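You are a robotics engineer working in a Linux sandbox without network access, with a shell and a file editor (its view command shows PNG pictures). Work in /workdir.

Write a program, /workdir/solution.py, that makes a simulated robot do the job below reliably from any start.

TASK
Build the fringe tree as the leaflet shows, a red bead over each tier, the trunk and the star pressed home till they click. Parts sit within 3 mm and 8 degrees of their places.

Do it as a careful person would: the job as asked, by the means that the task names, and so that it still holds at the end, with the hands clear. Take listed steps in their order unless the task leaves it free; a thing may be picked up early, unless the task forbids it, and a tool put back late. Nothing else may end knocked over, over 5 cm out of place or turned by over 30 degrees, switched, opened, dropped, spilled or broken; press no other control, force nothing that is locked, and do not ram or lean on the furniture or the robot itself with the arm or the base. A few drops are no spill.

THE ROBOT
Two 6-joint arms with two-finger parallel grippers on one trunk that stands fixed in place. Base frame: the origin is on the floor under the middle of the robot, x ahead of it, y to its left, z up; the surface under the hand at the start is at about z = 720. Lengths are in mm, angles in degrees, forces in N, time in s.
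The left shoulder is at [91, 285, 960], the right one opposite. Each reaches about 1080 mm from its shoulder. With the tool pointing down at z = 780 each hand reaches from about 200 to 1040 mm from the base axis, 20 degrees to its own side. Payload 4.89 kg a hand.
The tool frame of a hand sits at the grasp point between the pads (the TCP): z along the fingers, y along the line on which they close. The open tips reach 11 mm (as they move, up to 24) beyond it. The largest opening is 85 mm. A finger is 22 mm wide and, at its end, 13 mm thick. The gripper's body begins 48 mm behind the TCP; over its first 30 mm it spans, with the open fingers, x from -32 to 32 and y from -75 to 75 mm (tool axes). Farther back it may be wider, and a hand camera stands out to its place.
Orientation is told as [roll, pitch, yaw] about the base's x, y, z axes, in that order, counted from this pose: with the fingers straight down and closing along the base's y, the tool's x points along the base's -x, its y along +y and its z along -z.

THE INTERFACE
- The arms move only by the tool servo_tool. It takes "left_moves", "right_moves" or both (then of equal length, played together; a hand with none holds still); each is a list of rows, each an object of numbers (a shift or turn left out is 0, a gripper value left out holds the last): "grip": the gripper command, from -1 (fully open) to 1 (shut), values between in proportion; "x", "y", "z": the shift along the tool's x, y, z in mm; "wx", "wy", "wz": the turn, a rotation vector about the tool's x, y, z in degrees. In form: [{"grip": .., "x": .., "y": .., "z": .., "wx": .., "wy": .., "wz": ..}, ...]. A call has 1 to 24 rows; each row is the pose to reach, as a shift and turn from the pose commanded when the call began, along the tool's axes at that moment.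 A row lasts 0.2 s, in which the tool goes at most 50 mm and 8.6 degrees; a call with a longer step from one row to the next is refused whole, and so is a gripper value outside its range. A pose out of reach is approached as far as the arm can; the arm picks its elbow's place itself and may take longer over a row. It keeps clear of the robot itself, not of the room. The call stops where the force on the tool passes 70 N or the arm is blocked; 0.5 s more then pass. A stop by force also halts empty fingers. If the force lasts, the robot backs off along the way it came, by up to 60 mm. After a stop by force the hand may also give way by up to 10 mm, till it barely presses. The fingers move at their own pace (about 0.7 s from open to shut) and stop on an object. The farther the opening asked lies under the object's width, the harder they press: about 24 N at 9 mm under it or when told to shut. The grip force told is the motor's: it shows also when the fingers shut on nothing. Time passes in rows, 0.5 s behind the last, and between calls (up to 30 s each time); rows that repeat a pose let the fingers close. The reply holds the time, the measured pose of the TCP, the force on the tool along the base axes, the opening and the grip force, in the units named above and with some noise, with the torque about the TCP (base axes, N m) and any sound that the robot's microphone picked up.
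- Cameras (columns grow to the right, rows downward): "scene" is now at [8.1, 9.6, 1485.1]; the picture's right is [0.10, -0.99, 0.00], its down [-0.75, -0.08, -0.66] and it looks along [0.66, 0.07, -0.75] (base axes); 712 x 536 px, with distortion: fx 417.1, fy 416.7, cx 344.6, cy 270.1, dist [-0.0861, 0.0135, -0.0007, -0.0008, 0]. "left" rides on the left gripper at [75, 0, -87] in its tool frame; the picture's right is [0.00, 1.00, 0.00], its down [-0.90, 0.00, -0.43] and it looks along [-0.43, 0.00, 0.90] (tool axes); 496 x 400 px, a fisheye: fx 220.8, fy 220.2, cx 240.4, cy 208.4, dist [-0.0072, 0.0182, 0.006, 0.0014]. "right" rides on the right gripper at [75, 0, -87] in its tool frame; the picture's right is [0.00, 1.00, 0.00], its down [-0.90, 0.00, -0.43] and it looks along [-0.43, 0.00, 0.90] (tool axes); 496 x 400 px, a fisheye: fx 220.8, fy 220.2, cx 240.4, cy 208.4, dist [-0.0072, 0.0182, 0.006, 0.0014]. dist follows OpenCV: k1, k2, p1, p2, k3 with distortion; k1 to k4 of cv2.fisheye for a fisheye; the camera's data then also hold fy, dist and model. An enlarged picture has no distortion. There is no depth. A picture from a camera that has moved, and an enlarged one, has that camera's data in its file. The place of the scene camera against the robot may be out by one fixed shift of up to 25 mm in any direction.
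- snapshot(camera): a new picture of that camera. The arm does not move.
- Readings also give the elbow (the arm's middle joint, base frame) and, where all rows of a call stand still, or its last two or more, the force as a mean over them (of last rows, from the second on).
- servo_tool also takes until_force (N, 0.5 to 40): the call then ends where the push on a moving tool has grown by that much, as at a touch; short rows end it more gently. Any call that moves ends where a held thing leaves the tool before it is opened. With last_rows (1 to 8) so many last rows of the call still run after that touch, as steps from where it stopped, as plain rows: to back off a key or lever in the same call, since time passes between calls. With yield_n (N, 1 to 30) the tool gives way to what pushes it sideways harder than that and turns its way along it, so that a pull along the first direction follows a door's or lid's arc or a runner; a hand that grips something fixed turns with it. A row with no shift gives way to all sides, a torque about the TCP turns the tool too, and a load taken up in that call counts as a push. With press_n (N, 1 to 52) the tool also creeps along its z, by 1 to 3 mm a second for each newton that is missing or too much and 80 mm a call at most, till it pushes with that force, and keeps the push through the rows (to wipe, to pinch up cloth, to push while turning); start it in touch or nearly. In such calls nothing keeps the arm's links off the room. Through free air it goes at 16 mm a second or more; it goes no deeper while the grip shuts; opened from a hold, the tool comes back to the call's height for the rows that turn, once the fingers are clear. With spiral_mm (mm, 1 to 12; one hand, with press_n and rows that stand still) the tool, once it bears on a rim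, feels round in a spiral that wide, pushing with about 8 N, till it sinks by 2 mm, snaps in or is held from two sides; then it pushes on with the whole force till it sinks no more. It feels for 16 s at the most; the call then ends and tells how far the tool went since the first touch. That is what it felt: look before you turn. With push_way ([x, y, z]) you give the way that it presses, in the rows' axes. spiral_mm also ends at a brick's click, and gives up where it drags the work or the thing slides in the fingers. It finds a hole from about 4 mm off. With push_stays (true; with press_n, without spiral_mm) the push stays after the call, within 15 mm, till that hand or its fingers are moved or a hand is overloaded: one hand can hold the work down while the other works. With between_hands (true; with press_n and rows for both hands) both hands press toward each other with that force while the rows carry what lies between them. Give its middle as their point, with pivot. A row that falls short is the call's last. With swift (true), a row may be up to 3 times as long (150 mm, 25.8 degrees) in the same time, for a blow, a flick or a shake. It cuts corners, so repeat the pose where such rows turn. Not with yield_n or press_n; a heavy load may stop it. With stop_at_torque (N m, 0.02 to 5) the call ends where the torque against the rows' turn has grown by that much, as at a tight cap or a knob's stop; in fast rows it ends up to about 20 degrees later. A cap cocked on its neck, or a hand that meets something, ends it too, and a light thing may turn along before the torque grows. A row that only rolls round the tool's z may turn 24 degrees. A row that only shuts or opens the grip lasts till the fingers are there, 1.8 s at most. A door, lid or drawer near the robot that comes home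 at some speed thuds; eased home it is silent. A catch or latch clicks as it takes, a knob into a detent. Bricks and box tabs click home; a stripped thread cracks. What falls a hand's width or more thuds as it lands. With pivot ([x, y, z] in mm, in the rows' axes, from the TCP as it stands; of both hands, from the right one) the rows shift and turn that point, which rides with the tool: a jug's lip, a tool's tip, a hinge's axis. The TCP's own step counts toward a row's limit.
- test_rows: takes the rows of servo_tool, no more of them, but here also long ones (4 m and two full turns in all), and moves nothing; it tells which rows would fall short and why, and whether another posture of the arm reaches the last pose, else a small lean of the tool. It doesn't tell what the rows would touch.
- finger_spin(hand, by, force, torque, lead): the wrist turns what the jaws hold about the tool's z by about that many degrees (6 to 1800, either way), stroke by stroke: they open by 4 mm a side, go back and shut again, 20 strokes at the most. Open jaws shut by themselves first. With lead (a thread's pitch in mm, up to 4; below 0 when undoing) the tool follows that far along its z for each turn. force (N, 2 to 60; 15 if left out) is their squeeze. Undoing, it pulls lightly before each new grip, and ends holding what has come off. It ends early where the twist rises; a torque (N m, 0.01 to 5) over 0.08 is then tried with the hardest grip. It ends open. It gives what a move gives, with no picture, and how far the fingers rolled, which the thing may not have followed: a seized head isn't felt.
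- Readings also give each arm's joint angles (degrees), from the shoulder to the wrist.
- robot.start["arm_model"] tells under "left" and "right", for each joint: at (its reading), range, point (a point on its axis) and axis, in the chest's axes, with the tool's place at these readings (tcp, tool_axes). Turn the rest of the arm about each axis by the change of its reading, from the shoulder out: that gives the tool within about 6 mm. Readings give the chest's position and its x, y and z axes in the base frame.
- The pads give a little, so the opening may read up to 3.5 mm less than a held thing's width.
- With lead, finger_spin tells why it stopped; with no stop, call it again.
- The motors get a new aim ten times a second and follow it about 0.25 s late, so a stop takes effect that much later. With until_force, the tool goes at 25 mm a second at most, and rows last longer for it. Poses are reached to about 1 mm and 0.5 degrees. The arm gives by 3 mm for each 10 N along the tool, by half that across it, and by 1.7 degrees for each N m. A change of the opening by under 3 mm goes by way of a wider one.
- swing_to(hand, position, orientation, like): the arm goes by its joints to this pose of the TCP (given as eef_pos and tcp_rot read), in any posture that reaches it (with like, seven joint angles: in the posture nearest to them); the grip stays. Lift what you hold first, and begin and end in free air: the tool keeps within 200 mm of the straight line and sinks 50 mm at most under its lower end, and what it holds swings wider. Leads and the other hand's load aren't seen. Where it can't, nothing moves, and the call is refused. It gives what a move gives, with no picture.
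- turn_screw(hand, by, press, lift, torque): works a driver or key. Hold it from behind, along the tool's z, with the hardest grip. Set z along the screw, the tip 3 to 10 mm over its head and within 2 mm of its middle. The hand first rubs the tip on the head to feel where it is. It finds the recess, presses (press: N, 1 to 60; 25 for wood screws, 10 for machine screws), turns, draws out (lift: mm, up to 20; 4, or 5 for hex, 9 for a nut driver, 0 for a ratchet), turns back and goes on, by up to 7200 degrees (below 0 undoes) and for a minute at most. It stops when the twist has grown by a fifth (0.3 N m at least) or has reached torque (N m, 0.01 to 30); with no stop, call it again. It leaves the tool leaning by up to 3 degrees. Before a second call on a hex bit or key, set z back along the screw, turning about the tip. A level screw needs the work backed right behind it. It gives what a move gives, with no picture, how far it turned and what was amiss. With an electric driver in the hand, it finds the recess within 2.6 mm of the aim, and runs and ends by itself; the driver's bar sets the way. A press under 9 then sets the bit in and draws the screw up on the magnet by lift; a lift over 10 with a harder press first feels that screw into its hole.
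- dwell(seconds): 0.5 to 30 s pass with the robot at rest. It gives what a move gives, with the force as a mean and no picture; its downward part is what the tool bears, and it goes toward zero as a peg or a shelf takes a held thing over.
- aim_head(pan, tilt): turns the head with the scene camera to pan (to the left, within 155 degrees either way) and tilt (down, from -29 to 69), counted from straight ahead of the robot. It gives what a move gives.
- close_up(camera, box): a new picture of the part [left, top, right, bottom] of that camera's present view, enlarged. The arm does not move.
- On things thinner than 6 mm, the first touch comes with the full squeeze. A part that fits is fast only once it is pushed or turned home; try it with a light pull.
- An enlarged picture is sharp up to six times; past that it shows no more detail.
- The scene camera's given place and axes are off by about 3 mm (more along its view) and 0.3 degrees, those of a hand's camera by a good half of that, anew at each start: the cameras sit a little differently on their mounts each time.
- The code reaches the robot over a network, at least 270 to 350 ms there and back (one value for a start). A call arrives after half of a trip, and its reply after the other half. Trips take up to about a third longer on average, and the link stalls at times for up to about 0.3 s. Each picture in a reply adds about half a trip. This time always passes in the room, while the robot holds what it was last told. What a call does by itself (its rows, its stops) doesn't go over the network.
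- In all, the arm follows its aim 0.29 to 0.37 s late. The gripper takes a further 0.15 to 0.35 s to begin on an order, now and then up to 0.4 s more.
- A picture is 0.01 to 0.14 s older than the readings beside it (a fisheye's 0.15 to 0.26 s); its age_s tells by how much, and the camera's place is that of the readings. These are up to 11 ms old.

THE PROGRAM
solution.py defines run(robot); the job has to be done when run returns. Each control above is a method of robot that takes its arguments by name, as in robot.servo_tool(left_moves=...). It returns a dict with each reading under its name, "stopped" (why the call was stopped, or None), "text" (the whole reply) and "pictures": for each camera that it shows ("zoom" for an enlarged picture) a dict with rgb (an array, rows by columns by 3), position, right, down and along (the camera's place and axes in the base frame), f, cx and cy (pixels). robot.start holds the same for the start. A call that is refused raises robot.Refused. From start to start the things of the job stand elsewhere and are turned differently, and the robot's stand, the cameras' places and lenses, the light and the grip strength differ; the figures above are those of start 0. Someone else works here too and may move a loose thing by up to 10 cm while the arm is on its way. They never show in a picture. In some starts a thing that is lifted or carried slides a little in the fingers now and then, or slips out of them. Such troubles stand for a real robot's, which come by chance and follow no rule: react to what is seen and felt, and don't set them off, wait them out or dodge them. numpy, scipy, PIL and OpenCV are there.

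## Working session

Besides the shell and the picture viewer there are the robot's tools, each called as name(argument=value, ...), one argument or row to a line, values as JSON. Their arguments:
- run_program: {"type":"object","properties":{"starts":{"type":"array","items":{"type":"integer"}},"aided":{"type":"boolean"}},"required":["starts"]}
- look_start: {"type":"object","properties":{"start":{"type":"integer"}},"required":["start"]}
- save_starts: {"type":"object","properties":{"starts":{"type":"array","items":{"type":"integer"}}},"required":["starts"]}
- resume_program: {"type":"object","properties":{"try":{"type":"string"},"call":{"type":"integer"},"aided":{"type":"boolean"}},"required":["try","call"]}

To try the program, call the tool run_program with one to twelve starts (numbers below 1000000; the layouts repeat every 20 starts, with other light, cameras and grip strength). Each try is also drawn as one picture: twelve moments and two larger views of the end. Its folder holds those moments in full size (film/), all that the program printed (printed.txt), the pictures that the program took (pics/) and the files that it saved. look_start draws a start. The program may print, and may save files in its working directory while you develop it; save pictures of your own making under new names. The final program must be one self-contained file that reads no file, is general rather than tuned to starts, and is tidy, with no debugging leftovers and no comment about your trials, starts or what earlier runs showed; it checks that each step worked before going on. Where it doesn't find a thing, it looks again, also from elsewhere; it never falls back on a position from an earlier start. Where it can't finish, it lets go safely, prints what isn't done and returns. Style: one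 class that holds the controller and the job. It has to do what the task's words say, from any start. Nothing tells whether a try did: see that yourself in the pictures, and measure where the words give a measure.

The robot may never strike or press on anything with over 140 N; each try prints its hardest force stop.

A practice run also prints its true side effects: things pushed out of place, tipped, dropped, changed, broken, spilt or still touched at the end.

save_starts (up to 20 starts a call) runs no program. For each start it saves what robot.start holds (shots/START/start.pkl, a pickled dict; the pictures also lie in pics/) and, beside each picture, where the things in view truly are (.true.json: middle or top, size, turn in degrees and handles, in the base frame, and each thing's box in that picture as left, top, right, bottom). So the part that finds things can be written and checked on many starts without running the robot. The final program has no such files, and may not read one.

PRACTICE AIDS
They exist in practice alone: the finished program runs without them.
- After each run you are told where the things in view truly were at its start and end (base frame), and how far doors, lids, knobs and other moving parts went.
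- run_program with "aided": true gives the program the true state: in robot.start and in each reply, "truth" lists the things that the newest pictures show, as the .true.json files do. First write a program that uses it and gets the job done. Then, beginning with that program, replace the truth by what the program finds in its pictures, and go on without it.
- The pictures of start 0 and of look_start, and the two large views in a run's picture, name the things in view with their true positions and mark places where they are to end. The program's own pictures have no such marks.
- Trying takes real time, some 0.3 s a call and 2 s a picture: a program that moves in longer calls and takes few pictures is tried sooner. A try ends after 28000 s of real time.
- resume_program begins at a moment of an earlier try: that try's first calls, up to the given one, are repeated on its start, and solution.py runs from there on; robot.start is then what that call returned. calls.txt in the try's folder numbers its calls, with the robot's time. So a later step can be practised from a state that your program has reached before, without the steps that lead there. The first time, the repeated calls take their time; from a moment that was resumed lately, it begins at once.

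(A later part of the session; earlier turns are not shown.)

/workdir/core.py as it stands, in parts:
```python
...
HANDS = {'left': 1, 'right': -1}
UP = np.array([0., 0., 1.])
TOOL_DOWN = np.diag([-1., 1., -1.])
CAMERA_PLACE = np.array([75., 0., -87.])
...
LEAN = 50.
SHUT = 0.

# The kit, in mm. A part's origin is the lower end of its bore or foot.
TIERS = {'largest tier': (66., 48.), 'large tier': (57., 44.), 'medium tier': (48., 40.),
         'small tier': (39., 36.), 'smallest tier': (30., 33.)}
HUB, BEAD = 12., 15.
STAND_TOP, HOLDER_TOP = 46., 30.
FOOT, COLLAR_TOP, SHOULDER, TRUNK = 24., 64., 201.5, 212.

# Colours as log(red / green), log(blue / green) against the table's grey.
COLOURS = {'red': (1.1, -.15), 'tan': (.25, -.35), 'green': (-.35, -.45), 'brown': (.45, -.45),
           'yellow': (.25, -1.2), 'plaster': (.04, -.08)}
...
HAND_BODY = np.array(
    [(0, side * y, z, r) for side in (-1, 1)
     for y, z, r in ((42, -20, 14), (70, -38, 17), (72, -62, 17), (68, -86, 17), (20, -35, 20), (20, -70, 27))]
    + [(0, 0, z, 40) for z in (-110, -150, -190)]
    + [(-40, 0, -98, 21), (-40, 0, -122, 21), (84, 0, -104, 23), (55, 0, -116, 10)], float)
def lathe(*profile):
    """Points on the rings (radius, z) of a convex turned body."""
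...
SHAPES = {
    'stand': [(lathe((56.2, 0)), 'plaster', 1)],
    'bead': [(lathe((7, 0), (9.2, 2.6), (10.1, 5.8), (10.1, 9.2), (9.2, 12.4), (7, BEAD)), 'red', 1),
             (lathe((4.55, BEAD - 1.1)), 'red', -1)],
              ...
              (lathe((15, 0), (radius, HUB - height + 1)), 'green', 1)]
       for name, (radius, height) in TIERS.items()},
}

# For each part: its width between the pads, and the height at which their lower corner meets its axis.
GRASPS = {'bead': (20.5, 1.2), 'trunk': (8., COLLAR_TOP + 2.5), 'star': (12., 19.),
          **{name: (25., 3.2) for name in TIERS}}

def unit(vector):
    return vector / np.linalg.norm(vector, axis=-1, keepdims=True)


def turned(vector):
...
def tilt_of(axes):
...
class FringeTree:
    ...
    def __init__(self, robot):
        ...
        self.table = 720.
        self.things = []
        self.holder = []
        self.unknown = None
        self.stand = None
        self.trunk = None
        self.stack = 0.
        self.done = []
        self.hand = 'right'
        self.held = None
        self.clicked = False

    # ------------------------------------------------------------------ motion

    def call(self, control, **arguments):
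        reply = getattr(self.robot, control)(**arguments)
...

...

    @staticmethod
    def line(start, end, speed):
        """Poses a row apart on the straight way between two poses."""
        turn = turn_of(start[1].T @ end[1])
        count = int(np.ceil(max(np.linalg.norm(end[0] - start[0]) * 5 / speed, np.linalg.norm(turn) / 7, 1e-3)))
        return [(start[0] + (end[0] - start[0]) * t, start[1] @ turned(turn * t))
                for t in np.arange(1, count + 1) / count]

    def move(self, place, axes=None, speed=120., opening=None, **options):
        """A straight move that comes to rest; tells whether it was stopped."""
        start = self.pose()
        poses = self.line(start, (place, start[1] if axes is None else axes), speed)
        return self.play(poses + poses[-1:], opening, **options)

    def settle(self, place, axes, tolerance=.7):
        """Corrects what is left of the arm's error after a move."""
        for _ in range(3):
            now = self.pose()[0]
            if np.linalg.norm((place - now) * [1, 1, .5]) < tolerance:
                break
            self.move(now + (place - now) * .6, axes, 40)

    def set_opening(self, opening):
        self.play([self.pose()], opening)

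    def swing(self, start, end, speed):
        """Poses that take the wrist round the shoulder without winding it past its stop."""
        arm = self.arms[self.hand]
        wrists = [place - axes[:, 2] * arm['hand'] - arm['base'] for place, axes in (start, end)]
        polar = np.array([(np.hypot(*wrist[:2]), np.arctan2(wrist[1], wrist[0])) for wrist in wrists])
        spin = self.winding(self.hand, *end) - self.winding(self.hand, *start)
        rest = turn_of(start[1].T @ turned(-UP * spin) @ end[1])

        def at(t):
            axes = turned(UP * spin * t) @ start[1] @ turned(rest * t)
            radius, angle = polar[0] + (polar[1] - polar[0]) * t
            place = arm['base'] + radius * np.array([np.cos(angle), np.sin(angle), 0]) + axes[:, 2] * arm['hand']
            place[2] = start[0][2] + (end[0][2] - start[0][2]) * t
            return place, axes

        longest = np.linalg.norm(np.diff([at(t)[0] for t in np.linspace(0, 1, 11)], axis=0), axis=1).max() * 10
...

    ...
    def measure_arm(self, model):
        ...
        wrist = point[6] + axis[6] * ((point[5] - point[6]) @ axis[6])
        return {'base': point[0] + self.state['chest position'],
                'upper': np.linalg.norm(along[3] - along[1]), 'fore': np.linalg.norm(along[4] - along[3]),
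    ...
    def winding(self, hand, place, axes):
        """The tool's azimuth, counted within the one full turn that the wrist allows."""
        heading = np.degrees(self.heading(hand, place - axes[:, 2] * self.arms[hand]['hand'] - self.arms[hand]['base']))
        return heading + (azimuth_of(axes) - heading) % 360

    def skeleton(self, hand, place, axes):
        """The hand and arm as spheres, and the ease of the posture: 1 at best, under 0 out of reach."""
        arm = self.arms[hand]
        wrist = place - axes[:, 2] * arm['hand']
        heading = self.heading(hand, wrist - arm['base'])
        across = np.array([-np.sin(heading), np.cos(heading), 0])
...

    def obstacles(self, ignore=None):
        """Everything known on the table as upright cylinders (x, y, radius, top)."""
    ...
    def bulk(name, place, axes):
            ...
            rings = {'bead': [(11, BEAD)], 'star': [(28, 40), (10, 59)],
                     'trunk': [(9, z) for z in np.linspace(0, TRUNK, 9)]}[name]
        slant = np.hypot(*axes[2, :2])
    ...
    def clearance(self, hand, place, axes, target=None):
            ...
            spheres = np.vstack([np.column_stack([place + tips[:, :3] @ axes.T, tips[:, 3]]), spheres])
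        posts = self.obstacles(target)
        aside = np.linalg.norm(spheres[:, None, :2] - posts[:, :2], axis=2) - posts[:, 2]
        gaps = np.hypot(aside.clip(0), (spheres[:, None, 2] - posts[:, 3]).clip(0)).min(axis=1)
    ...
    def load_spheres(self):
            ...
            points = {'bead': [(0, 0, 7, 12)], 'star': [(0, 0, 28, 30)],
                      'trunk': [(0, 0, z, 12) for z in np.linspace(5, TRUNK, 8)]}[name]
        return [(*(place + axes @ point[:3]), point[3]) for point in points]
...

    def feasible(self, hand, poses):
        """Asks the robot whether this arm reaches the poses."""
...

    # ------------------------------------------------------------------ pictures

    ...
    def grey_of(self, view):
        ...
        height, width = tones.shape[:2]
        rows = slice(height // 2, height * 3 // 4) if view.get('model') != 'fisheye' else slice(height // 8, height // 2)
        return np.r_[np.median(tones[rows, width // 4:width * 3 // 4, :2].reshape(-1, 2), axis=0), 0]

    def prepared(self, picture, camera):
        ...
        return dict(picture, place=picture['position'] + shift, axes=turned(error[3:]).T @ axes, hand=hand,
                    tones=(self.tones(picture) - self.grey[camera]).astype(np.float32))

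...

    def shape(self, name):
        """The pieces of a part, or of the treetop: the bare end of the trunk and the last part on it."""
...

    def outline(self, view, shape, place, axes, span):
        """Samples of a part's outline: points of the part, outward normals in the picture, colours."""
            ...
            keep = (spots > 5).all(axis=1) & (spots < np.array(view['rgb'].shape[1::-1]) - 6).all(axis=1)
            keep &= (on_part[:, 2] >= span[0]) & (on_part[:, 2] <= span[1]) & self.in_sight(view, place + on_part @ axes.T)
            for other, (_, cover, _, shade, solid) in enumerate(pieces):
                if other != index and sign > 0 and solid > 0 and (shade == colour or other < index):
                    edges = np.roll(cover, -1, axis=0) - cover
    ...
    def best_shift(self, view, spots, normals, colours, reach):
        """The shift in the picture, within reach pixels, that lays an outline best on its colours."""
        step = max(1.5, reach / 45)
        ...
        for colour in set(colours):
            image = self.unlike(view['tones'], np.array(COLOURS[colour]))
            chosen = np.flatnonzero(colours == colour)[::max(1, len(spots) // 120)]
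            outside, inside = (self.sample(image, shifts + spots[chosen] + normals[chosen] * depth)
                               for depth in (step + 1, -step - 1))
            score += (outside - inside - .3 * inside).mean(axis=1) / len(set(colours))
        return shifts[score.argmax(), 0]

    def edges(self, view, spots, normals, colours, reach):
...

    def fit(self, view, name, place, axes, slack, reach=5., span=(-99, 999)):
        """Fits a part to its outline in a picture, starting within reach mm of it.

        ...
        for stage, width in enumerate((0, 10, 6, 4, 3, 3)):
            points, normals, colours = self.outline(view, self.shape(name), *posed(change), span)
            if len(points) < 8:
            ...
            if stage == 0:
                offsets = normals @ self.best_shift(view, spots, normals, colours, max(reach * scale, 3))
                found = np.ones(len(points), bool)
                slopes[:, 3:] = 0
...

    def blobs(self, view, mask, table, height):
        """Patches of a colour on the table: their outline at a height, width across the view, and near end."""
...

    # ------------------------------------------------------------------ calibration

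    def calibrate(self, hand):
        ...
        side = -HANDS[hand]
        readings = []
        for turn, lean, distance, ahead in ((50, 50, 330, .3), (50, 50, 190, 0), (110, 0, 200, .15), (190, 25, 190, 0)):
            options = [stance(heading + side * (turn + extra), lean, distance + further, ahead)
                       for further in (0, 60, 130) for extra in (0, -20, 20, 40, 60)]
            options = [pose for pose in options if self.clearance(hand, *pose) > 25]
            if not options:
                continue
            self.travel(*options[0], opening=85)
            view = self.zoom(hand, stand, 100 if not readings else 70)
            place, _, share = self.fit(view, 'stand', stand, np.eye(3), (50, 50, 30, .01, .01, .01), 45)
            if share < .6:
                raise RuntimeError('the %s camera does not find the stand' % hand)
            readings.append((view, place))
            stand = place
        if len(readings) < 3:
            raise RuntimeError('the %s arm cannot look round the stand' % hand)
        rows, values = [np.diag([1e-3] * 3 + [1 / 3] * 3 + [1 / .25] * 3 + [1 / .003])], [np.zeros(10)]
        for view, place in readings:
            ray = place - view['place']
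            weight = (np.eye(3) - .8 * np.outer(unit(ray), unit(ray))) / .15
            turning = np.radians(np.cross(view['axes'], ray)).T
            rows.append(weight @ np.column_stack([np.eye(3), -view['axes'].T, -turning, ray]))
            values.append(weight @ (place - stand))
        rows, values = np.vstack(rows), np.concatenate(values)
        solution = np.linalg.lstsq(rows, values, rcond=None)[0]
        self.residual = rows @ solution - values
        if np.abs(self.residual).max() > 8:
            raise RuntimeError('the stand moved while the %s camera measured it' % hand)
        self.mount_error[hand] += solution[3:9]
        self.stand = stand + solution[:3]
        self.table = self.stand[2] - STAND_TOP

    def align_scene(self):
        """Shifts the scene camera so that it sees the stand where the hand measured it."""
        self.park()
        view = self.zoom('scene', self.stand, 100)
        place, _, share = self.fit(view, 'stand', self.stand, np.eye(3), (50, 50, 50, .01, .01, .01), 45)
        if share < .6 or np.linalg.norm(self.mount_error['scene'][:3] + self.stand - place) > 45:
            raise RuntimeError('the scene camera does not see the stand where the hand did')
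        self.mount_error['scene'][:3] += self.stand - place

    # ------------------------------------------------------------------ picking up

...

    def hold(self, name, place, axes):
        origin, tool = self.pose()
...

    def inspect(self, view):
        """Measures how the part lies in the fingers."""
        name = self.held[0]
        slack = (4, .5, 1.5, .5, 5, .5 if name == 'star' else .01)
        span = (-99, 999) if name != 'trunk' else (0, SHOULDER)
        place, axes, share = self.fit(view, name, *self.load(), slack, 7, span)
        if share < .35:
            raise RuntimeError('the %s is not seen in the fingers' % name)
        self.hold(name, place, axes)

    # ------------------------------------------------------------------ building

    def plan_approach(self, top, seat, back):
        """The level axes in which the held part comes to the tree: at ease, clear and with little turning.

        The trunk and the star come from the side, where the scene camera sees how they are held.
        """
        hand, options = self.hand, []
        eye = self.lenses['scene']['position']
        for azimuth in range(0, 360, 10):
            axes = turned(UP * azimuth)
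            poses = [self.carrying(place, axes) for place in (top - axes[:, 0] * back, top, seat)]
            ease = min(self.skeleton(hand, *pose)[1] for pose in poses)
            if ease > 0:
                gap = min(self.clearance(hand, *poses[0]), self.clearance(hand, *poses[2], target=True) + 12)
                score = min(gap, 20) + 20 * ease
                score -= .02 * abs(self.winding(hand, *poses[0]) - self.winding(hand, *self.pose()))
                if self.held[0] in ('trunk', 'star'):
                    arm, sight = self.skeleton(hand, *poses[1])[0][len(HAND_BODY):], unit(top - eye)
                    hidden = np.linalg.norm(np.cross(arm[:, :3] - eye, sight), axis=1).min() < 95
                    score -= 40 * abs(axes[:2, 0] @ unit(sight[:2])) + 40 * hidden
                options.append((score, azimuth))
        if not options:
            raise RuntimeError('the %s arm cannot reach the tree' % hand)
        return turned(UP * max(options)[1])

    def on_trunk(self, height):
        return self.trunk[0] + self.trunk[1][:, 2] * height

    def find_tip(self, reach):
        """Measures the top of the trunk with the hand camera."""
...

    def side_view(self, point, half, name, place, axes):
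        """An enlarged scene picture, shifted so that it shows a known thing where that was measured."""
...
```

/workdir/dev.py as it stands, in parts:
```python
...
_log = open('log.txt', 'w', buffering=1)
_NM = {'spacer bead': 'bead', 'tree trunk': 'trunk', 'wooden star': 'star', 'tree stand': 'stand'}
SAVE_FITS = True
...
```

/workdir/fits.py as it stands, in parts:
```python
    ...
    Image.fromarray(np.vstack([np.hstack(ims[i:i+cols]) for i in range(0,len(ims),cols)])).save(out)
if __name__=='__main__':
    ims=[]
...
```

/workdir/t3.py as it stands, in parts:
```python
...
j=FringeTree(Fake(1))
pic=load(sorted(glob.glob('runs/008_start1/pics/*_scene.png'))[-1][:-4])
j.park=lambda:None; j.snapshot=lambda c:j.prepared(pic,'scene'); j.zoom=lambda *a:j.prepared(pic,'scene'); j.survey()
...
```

View /tmp/a.png

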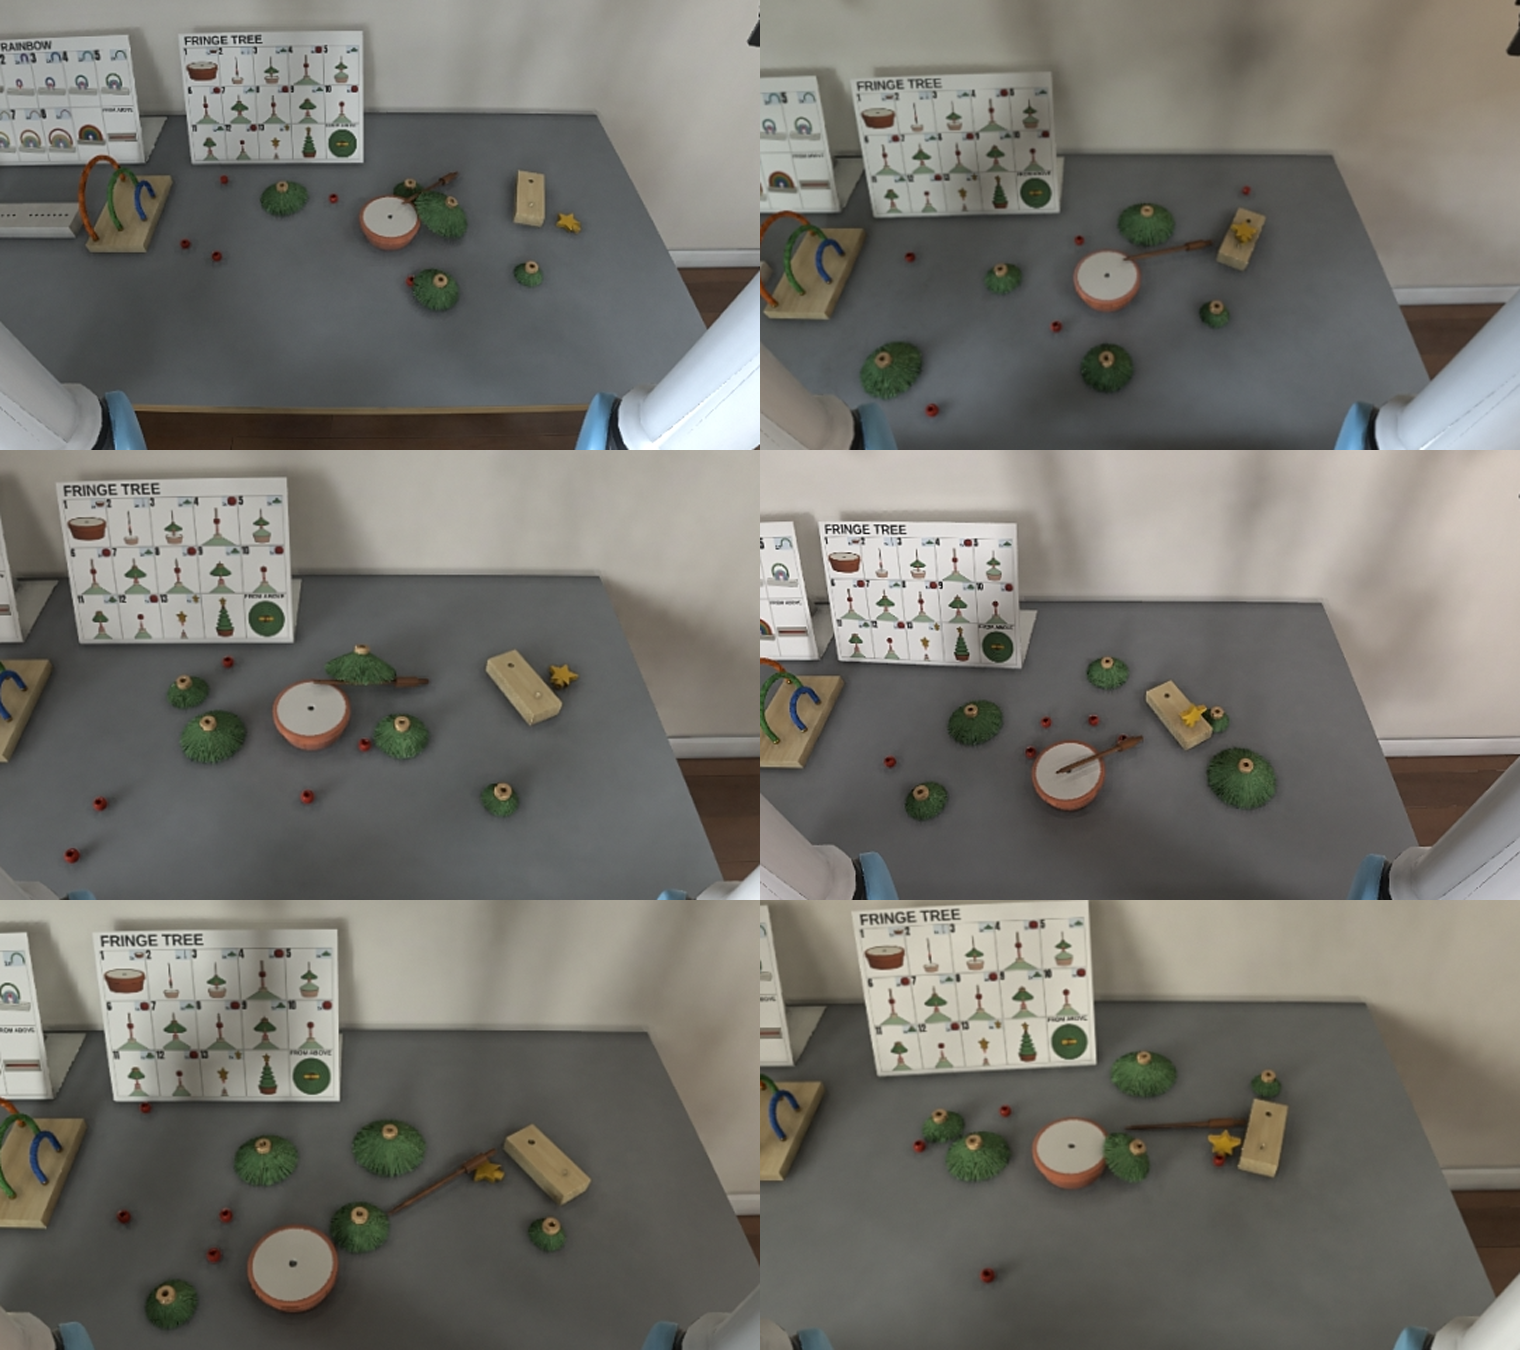

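```bash
cd /workdir && python - <<'E'
import pickle,numpy as np,cv2
from PIL import Image
from core import *
J=FringeTree.__new__(FringeTree)
import collections
S=collections.defaultdict(list)
for d in ['014_start%d'%s for s in (3,16,17,18,19,28)]:
    o=pickle.load(open(f'runs/{d}/out.pkl','rb')); v=o['scene']; v['tones']=(J.tones(v)-o['grey']['scene']).astype('f4'); J.table=o['table']
    tb=J.bare_table(v); lv=np.median(v['tones'][...,2][tb])
    st=o['stand']; away=unit((st-v['place'])*[1,1,0])
    P={'plaster':st+away*25,'pot':st-away*57-UP*22}
    for t in o['truth']:
        if t['name']=='trunk holder': P['holder']=np.array(t['centre'])+[8,0,8]
    for k,p in P.items(): S[k].append((J.sample(v['tones'],J.project(v,p[None])[None])[0,0]-[0,0,lv]).round(2).tolist())
from t_survey import *
for n in range(20):
    j=FringeTree(Fake(n)); v=j.prepared(j.lenses['scene'],'scene'); tb=j.bare_table(v); lv=np.median(v['tones'][...,2][tb])
    T=json.load(open(f'shots/{n}/pics/000_scene.true.json')); T=T['things'] if isinstance(T,dict) else T
    for t in T:
        b=t.get('box') or t.get('box_px')
        if t['name'] in('tree trunk','trunk holder','tree stand') and b:
            l,tp,r,bt=[int(x) for x in b]; c=v['tones'][tp:bt,l:r].reshape(-1,3)-[0,0,lv]
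            if t['name']=='tree trunk': c=c[(c[:,0]>.25)&(c[:,2]<.1)]
            if t['name']=='trunk holder': c=c[(c[:,1]<-.2)&(c[:,2]>0)]
            if t['name']=='tree stand':
                S['disc20'].append(np.percentile(c[:,2],80).round(2)); c=c[c[:,0]>.3]
            S[t['name']].append(np.median(c,axis=0).round(2).tolist() if len(c) else [0,0,0])
for k,v in S.items(): a=np.array(v); print(k,len(a),a.min(0),np.median(a,0),a.max(0))
print(T[0])
E
```

```text
plaster 6 [ 0.02 -0.07  0.43] [ 0.035 -0.04   0.5  ] [ 0.04 -0.04  0.55]
pot 6 [ 0.45 -0.27 -0.12] [ 0.47  -0.245 -0.07 ] [ 0.48 -0.21  0.06]
disc20 20 0.43 0.535 0.6
tree stand 20 [ 0.4  -0.23 -0.18] [ 0.42 -0.21  0.01] [ 0.44 -0.17  0.11]
tree trunk 20 [ 0.29 -0.44 -0.69] [ 0.325 -0.325 -0.525] [ 0.37 -0.28 -0.35]
trunk holder 18 [ 0.14 -0.3   0.11] [ 0.15  -0.285  0.165] [ 0.17 -0.27  0.22]
{'name': 'tree stand', 'centre': [381.0, 103.0, 743.0], 'size': [125.0, 125.0, 46.0], 'yaw': -110.0, 'tilt': 0, 'foot_top_z': [720.0, 766.0], 'box': [263, 281, 326, 342]}
```

```bash
cd /workdir && python - <<'E'
s=open('core.py').read()
def sub(a,b,n=1):
    global s
    assert s.count(a)>=1,a
    assert n!=1 or s.count(a)==1,(s.count(a),a)
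    s=s.replace(a,b)
def between(a,b,new):
    global s
    i=s.index(a); j=s.index(b,i) if b else len(s)
    s=s[:i]+new+s[j:]

sub('''TOOL_DOWN = np''','''LEVEL = np.eye(3)
TOOL_DOWN = np''')
sub('''SHUT = 0.
''','''SHUT = 0.
ATTEMPTS = 7
''')
sub('''FOOT, COLLAR_TOP, SHOULDER, TRUNK = 24., 64., 201.5, 212.
''','''FOOT, COLLAR_TOP, SHOULDER, TRUNK = 24., 64., 201.5, 212.
ORDER = ['trunk', *itertools.chain(*((tier, 'bead') for tier in TIERS)), 'star']
''')
between('# For each part: its width','def unit(','''SHAPES['fallen bead'], SHAPES['fallen trunk'] = SHAPES['bead'], SHAPES['trunk']
SHAPES['fallen star'] = [(points[:, [1, 0, 2]], colour, sign) for points, colour, sign in SHAPES['star']]

# For each part: its width between the pads, which close along its y, and the x and z of their lower corner.
GRASPS = {'bead': (20.5, 0, 1.2), 'trunk': (8., 0, COLLAR_TOP + 2.5), 'star': (12., 0, 19.),
          'fallen bead': (20.5, -5.5, -7.), 'fallen trunk': (8., -7., COLLAR_TOP + 2.5),
          'fallen star': (53.3, -9., 23.), **{name: (25., 0, 3.2) for name in TIERS}}

# The patch of colour that gives a kind of thing away: its ranges of red, of blue and of radius, its height
# on the thing's axis, how far it may be off that point, and the half size of a picture that takes in the thing.
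PATCHES = {'stand': ((.25, .62), (-.8, -.1), (7, 26), -21, 75, 140),
           'tier': ((-2, -.14), (-2, -.14), (13, 75), -12, 35, 95),
           'bead': ((.62, 3), (-.45, 2), (5.5, 13), 7.5, 10, 30),
           'star': ((0, .45), (-3, -.75), (6.5, 22), 31, 15, 55),
           'trunk': ((.25, .62), (-.8, -.1), (5.5, 14), 44, 25, 175)}

# How a thing may stand or lie: shape, tilt, height of its origin over the table, spacing of the turns to try.
ATTITUDES = {
    'stand': [('stand', 0, STAND_TOP, 360)],
    'bead': [('bead', 0, 0, 360), ('fallen bead', 90, 10.1, 24)],
    'star': [('star', 0, HOLDER_TOP, 24), ('fallen star', 92, 8, 12), ('fallen star', 92, HOLDER_TOP + 8, 12)],
    'trunk': [('trunk', 0, HOLDER_TOP - FOOT, 360),
              *(('fallen trunk', tilt, height, 5) for tilt, height in ((66, 4), (78, 5), (92, 11), (100, 38)))],
    **{name: [(name, 0, height - HUB, 360), (name, 20, height - HUB + 20, 45)] for name, (_, height) in TIERS.items()},
}


def kind(name):
    return name.split()[-1]


def stack_top(parts):
    """The height on the trunk up to which some parts fill it."""
    return COLLAR_TOP + sum({'tier': HUB, 'bead': BEAD}.get(kind(name), 0) for name in parts)


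def treetop(parts, low=0.):
    """The shape of the bare end of the trunk and of the last part on it, down to a height."""
    top = stack_top(parts)
    pieces = [SHAPES['trunk'][-1], (lathe((4, max(top - 1, low)), (4, SHOULDER)), 'brown', 1)]
    if top > max(low + 25, COLLAR_TOP):
        points, colour, _ = SHAPES[parts[-1]][0]
        pieces.append((points + UP * (top - points[:, 2].max()), colour, 1))
    return pieces


''')
sub(''']
       for name, (radius, height) in TIERS.items()},
}

SHAPES[''',''']
       for name, (radius, height) in TIERS.items()},
}
SHAPES[''')
between('        self.things = []\n        self.holder','    # ------------------------------------------------------------------ motion','''        self.things = []
        self.holder = []
        self.unknown = None
        self.stand = None
        self.calibrated = False
        self.done = []
        self.attempts = 0
        self.grasps_tried = []
        self.hand = 'right'
        self.held = None
        self.source = None
        self.clicked = False

''')
between('    def obstacles(self','    @staticmethod\n    def bulk','''    def posts(self, ignore=None):
        """The tree and the loose parts as upright cylinders (x, y, radius, top)."""
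        found = []
        if self.stand is not None:
            top = stack_top(self.done)
            rings = [(63, FOOT)] + [(9, TRUNK)] * bool(self.done) + [(28, SHOULDER + 59)] * ('star' in self.done)
            rings += [(67, min(top, COLLAR_TOP + 15)), (45, top)] * (top > COLLAR_TOP)
            found += [(*self.stand[:2], radius, self.on_trunk(height)[2]) for radius, height in rings]
        for thing in self.things:
            if thing is not ignore:
                found += self.bulk(thing['name'], thing['place'], thing['axes'])
        return found

    def holder_posts(self):
        return [(*place[:2], 43, self.table + HOLDER_TOP + 10) for place in self.holder]

''')
sub("""np.linspace(0, TRUNK, 9)]}[name]""","""np.linspace(0, TRUNK, 13)]}[kind(name)]""")
sub("""np.linspace(5, TRUNK, 8)]}[name]""","""np.linspace(5, TRUNK, 8)]}[kind(name)]""")
sub('''        posts = self.obstacles(target)
''','''        body = [(0, 0, 140, 1700)] + [(*arm['base'][:2], 90, arm['base'][2]) for arm in self.arms.values()]
        posts = np.array(body + self.holder_posts() + self.posts(target), float)
''')
between('    def feasible(','    # ------------------------------------------------------------------ pictures','')
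sub('''        rows = slice(height // 2, height * 3 // 4) if view.get('model') != 'fisheye' else slice(height // 8, height // 2)
''','''        fisheye = view.get('model') == 'fisheye'
        rows = slice(height // 8, height // 2) if fisheye else slice(height // 2, height * 3 // 4)
''')
sub('''                    tones=(self.tones(picture) - self.grey[camera]).astype(np.float32))''','''                    camera=camera, tones=(self.tones(picture) - self.grey[camera]).astype(np.float32), unlike={})''')
between('    def shape(self, name)','    def outline(','')
sub('''            keep &= (on_part[:, 2] >= span[0]) & (on_part[:, 2] <= span[1]) & self.in_sight(view, place + on_part @ axes.T)
''','''            keep &= (on_part[:, 2] >= span[0]) & (on_part[:, 2] <= span[1])
            keep &= self.in_sight(view, place + on_part @ axes.T)
''')
sub('''    def outline(self, view, shape, place, axes, span):''','''    def outline(self, view, shape, place, axes, span=(-999, 999)):''')
sub('''that lays an outline best on its colours."""''','''that lays an outline best on its colours; and its score."""''')
sub('''            image = self.unlike(view['tones'], np.array(COLOURS[colour]))
''','''            if colour not in view['unlike']:
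                view['unlike'][colour] = self.unlike(view['tones'], np.array(COLOURS[colour]))
''')
sub('''(self.sample(image, shifts + spots[chosen] + normals[chosen] * depth)''','''(self.sample(view['unlike'][colour], shifts + spots[chosen] + normals[chosen] * depth)''')
sub('''        return shifts[score.argmax(), 0]
''','''        return shifts[score.argmax(), 0], score.max()
''')
sub('''def fit(self, view, name, place, axes, slack, reach=5., span=(-99, 999)):
        """Fits a part to''','''def fit(self, view, shape, place, axes, slack, reach, span=(-999, 999)):
        """Fits a shape to''')
sub("self.outline(view, self.shape(name), *posed","self.outline(view, shape, *posed")
sub("max(reach * scale, 3))\n","max(reach * scale, 3))[0]\n")

between('    def blobs(self','    # ------------------------------------------------------------------ calibration','''    def covered(self, view, posts, margin):
        """The mask of what some upright cylinders hide."""
        mask = np.zeros(view['rgb'].shape[:2], np.uint8)
        for x, y, radius, top in posts:
            points = lathe((radius + margin, self.table), (radius + margin, top + margin / 2)) + [x, y, 0]
            cv2.fillConvexPoly(mask, cv2.convexHull(self.project(view, points).astype(np.int32)), 1)
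        return mask > 0

    def patches(self, view, table, sort):
        """The pixels at the middle of unexplained patches of a kind's colour, those amid bare table first."""
        reds, blues, radii = PATCHES[sort][:3]
        red, blue = view['tones'][..., 0], view['tones'][..., 1]
        mask = (red > reds[0]) & (red < reds[1]) & (blue > blues[0]) & (blue < blues[1])
        mask = ndimage.binary_closing(mask, np.ones((3, 3))) & ~self.covered(view, self.posts(), 3)
        depth = ndimage.gaussian_filter(ndimage.distance_transform_edt(mask), .5)
        rows, columns = np.nonzero((depth == ndimage.maximum_filter(depth, 7)) & (depth > 1))
        taken, found = [], []
        for radius, x, y in sorted(zip(depth[rows, columns], columns, rows), reverse=True):
            if any(np.hypot(x - u, y - v) < 1.5 * size + 4 for u, v, size in taken):
                continue
            taken.append((x, y, radius))
            point = self.ground(view, [(x, y)], self.table + 15)[0]
            pixel = np.linalg.norm(point - view['place']) / view['f']
            around = int(radius + 28 / pixel)
            free = table[max(y - around, 0):y + around, max(x - around, 0):x + around].mean()
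            if radii[0] < radius * pixel < radii[1] and 150 < point[0] < 1080 and abs(point[1]) < 800 and free > .03:
                found.append((free, (x, y)))
        return [pixel for _, pixel in sorted(found, reverse=True)]

    def measure(self, view, thing, reach, span=(-999, 999)):
        """Fits a loose thing with the freedom that its way of resting leaves it; returns the confirmed share."""
        name, play = thing['name'], reach / 2
        spin = 15 if kind(name) == 'star' else .01
        if name == 'fallen bead':
            slack = (.3, 40, 40, 20, .3, spin)
        elif name.startswith('fallen'):
            slack = (play, 40, 40, 15, play, min(play, spin))
        elif name in TIERS and tilt_of(thing['axes']) > 3:
            slack = (40, 40, play, play, play, spin)
        else:
            slack = (40, 40, .2, .2, .2, spin)
        thing['place'], thing['axes'], share = self.fit(view, SHAPES[name], thing['place'], thing['axes'], slack,
                                                        reach, span)
        return share

    def guesses(self, view, near, pixel, attitudes):
        """The few poses of a thing at a pixel whose outlines match an enlarged picture best."""
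        ranked = []
        for name, tilt, height, spacing in attitudes:
            middle, reach = PATCHES[kind(name)][3:5]
            for azimuth in range(0, 360, spacing):
                axes = turned(UP * azimuth) @ turned([0, tilt, 0])
                point = self.ground(view, [pixel], self.table + height + axes[2, 2] * middle)[0]
                place = point - axes[:, 2] * middle
                points, normals, colours = self.outline(near, SHAPES[name], place, axes)
                if len(points) > 15:
                    spots = self.project(near, place + points @ axes.T)
                    pixels = reach * near['f'] / np.linalg.norm(point - near['place'])
                    score = self.best_shift(near, spots, normals, colours, pixels)[1]
                    ranked.append((score, {'name': name, 'place': place, 'axes': axes}))
        return [thing for _, thing in sorted(ranked, key=lambda entry: -entry[0])[:5]]

    def recognise(self, view, pixel, names):
        """Which of some things, all of one kind, is at a pixel and how it rests there; None if it is none of them."""
        reach, half = PATCHES[kind(names[0])][4:]
        near = self.zoom(view['camera'], self.ground(view, [pixel], self.table + 25)[0], half)
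        best, wanted = None, .55
        for upright in (True, False):
            attitudes = [way for name in names for way in ATTITUDES[name] if (way[1] == 0) == upright]
            for thing in self.guesses(view, near, pixel, attitudes):
                share = self.measure(near, thing, reach, (FOOT if thing['name'] == 'trunk' else -999, 999))
                if share - .06 * (not upright) > wanted:
                    best, wanted = thing, share - .06 * (not upright)
            if wanted > .85:
                break
        return best

    def missing(self, sort):
        """The parts of a kind that are neither on the tree, nor in the hand, nor on the map."""
        if sort == 'stand':
            return ['stand'] * (self.stand is None)
        names = [name for name in ORDER[len(self.done) + bool(self.held):] if kind(name) == sort]
        return [name for name in dict.fromkeys(names) if names.count(name) > len(self.loose(name))]

    def read_table(self, view, table):
        """Adds to the map those missing things that a picture shows."""
        for sort in PATCHES:
            for pixel in self.patches(view, table, sort):
                if self.missing(sort) and not self.covered(view, self.posts(), 3)[pixel[::-1]]:
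                    thing = self.recognise(view, pixel, self.missing(sort))
                    if thing and sort == 'stand':
                        self.stand = thing['place']
                    elif thing:
                        self.things.append(thing)
        trunk, star = ([thing['place'] for thing in self.things if thing['name'] == name] for name in ('trunk', 'star'))
        if trunk and star:
            self.holder = np.linspace(trunk[0], star[0], 3)
        elif star and len(self.holder):
            self.holder = self.holder + star[0] - self.holder[-1]

    def still_there(self, view, table, thing):
        """Whether a thing's place is taken or hidden, rather than bare."""
        points = np.vstack([(points + points.mean(axis=0)) / 2 for points, _, _ in SHAPES[thing['name']]])
        pixels = self.project(view, thing['place'] + points @ thing['axes'].T)
        return self.sample(table.astype(np.uint8), pixels[None]).mean() < .2

    def survey(self):
        """Brings the map of the table up to date, with both arms out of the way."""
        self.park()
        view = self.snapshot('scene')
        table = self.bare_table(view)
        self.things = [thing for thing in self.things if self.still_there(view, table, thing)]
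        self.read_table(view, table)
        self.map_unknown(view, table)

    def search(self, name):
        """Looks from above, with the hand cameras, for a part that the scene camera does not show."""
        for hand, (x, y) in itertools.product(HANDS, ((720, 130), (420, 400))):
            if not self.loose(name):
                self.use(hand)
                side = HANDS[hand]
                self.travel(np.array([x, side * y, self.table + 340]), leaning(180 + side * 100, 25), opening=85)
                view = self.snapshot(hand)
                self.read_table(view, self.bare_table(view))
        if not self.loose(name):
            raise RuntimeError('no %s is to be seen' % name)

    def map_unknown(self, view, table):
        """Keeps, on a 10 mm grid, the distance to whatever is neither bare table nor a part of the kit."""
        known = (table | self.covered(view, self.holder_posts() + self.posts(), 18)).astype(np.uint8)
        x, y = np.mgrid[0:1300:10, -1000:1000:10]
        cells = self.project(view, np.column_stack([x.ravel(), y.ravel(), np.full(x.size, self.table)]))
        free = self.sample(known, cells.reshape(*x.shape, 2)) > 0
        past_edge = (np.cumsum(free, axis=1) == 0) & (y < 0) & free.any(axis=1, keepdims=True)
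        taken = ndimage.binary_opening(~free & ~past_edge & (x > 400) | (x > 1150), np.ones((4, 4)))
        self.unknown = ndimage.distance_transform_edt(~taken) * 10

    def loose(self, name):
        return [thing for thing in self.things if thing['name'] in (name, 'fallen ' + name)]

    def find_tree(self):
        """Checks with the scene camera that the tree stands where it did, and follows it if it was moved."""
        points, colour, _ = SHAPES[ORDER[1]][1] if len(self.done) > 1 else SHAPES['stand'][0]
        shape = treetop(self.done) if self.done else []
        shape.append((points + UP * (COLLAR_TOP if len(self.done) > 1 else FOOT), colour, 1))
        foot, best, wanted = self.on_trunk(0), None, .5
        for reach in (8, 115):
            view = self.zoom('scene', self.on_trunk(100), 125 + reach)
            place, _, share = self.fit(view, shape, foot, LEVEL, (60, 60, .01, .01, .01, .01), reach)
            if share > wanted:
                best, wanted = place, share + .1
            if share > .65:
                break
        if best is not None and np.linalg.norm(best - foot) > 6:
            self.stand = best + UP * FOOT

''')
between('        readings = []\n        for turn, lean','    # ------------------------------------------------------------------ picking up','''        readings = []
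        for turn, lean, distance, ahead in ((50, 50, 330, .3), (50, 50, 190, 0), (110, 0, 200, .15), (190, 25, 190, 0)):
            options = [stance(heading + side * (turn + extra), lean, distance + further, ahead)
                       for further in (0, 60, 130) for extra in (0, -20, 20, 40, 60)]
            options = [pose for pose in options if self.clearance(hand, *pose) > 25]
            if options:
                self.travel(*options[0], opening=85)
                view = self.zoom(hand, stand, 70 if readings else 100)
                stand = self.sight_stand(view, stand)
                readings.append((view, stand))
        if len(readings) < 3:
            raise RuntimeError('the %s arm cannot look round the stand' % hand)
        rows, values = [np.diag([1e-3] * 3 + [1 / 3] * 3 + [1 / .25] * 3 + [1 / .003])], [np.zeros(10)]
        for view, place in readings:
            ray = place - view['place']
            weight = (np.eye(3) - .8 * np.outer(unit(ray), unit(ray))) / .15
            turning = np.radians(np.cross(view['axes'], ray)).T
            rows.append(weight @ np.column_stack([np.eye(3), -view['axes'].T, -turning, ray]))
            values.append(weight @ (place - stand))
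        rows, values = np.vstack(rows), np.concatenate(values)
        solution = np.linalg.lstsq(rows, values, rcond=None)[0]
        if np.abs(rows @ solution - values).max() > 8:
            raise RuntimeError('the views of the %s camera disagree on the stand' % hand)
        self.mount_error[hand] += solution[3:9]
        self.stand = stand + solution[:3]
        self.table = self.stand[2] - STAND_TOP

    def sight_stand(self, view, guess):
        """Measures the stand's disc in all three directions."""
        place, _, share = self.fit(view, SHAPES['stand'], guess, LEVEL, (50, 50, 40, .01, .01, .01), 45)
        if share < .6:
            raise RuntimeError('the %s camera does not find the stand' % view['camera'])
        return place

    def prepare(self):
        """Maps the table and brings all three cameras into agreement on where the stand is."""
        for hand in HANDS:
            self.hand = hand
            self.park()
        self.call('aim_head', pan=(0, 12, -12)[self.attempts % 3], tilt=49)
        self.stand, self.things, self.holder = None, [], []
        self.survey()
        if self.stand is None:
            raise RuntimeError('no stand is to be seen')
        before = self.sight_stand(self.zoom('scene', self.stand, 100), self.stand)
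        for hand in HANDS:
            self.calibrate(hand)
        self.park()
        after = self.sight_stand(self.zoom('scene', before, 100), before)
        if np.linalg.norm((after - before)[:2]) > 4:
            raise RuntimeError('the stand moved while it was measured')
        self.mount_error['scene'][:3] += self.stand - after
        self.things, self.calibrated, self.attempts = [], True, 0

''')
between('    @staticmethod\n    def grasp_pose','    def hold(self','''    @staticmethod
    def grasp_pose(name, place, axes):
        """The tool's pose that sets the lower corner of the pads at its place on a part."""
        width, x, z = GRASPS[name]
        tool = axes @ leaning(0)
        return place + axes @ [x, 0, z] - tool @ [-11, 0, fingertip(width)], tool

    def hover_pose(self, name, place, axes):
        """Where the hand stops to look at a part before it goes for it."""
        origin, tool = self.grasp_pose(name, place, axes)
        back, rise = (70, 90) if name == 'trunk' else (25, 110)
        return origin - axes[:, 0] * [back, back, 0] + UP * rise, tool

    @staticmethod
    def alike_poses(thing):
        """The poses in which a part looks the same, each of which offers another grasp."""
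        name, place, axes = thing['name'], thing['place'], thing['axes']
        if name == 'fallen bead':
            return [(place, axes), (place + axes[:, 2] * BEAD, axes @ turned([180, 0, 0]))]
        spacing = 360 if name.startswith('fallen') else 180 if name == 'star' else 10
        return [(place, axes @ turned(UP * spin)) for spin in range(0, 360, spacing)]

    def plan_pick(self, things):
        """Chooses a part, an arm and the side from which it comes; by preference not one that has failed."""
        options = []
        for thing, hand in itertools.product(things, HANDS):
            for pose in self.alike_poses(thing):
                place, tool = self.grasp_pose(thing['name'], *pose)
                hover = self.hover_pose(thing['name'], *pose)
                ease = min(self.skeleton(hand, place, tool)[1], self.skeleton(hand, *hover)[1])
                if ease <= 0:
                    continue
                gap = min(self.clearance(hand, place, tool, thing), self.clearance(hand, *hover, thing) - 15)
                across = HANDS[hand] * (self.stand[1] - place[1])
                winding = abs(self.winding(hand, place, tool) - self.winding(hand, *self.pose(hand)))
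                score = min(gap, 28) + 15 * ease - .04 * winding - .04 * max(across, 0)
                score -= sum(10 + 20 * (tool[:, 1] @ other[:, 1] > .7) for spot, other in self.grasps_tried
                             if np.linalg.norm(spot - place) < 35)
                if gap > 2:
                    options.append((score, thing, hand, pose))
        if not options:
            raise RuntimeError('no arm can get at the %s' % things[0]['name'])
        return max(options, key=lambda option: option[0])[1:]

    def locate(self, thing, reach):
        """Measures a loose part with the hand camera; returns the tool's pose that grasps it."""
        name = thing['name']
        size, centre = self.framing(name)
        view = self.zoom(self.hand, thing['place'] + thing['axes'][:, 2] * centre, size + reach)
        if self.measure(view, thing, reach, (FOOT, 138) if name == 'trunk' else (-999, 999)) < .55:
            raise RuntimeError('the %s is not where it was' % name)
        return self.grasp_pose(name, thing['place'], thing['axes'])

    @staticmethod
    def framing(name):
        """The half size of what a hand camera should take in of a part, and the height of its middle."""
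        if name in TIERS:
            return TIERS[name][0] * .8, 0
        if name == 'fallen trunk':
            return 70, 70
        return {'bead': (14, 7), 'star': (32, 35), 'trunk': (35, 80)}[kind(name)]

    def pick(self, name):
        self.search(name)
        thing, hand, (thing['place'], thing['axes']) = self.plan_pick(self.loose(name))
        name, width = thing['name'], GRASPS[thing['name']][0]
        self.grasps_tried.append(self.grasp_pose(name, thing['place'], thing['axes']))
        self.use(hand)
        self.travel(*self.hover_pose(name, thing['place'], thing['axes']), opening=width + 18)
        self.things = [other for other in self.things if other is not thing]
        place, tool = self.locate(thing, 30)
        short = UP * 15 - thing['axes'][:, 0] * 35 if name == 'trunk' else UP * (45 if name == 'star' else 22)
        self.move(place + short, tool)
        place, tool = self.locate(thing, 6)
        if self.move(place, tool, 20, until_force=5) and np.linalg.norm(self.pose()[0] - place) > 3:
            raise RuntimeError('the fingers met something on their way to the %s' % name)
        self.settle(place, tool, 1)
        self.set_opening(SHUT)
        if not width - 4.5 < self.opening() < width + 2.5:
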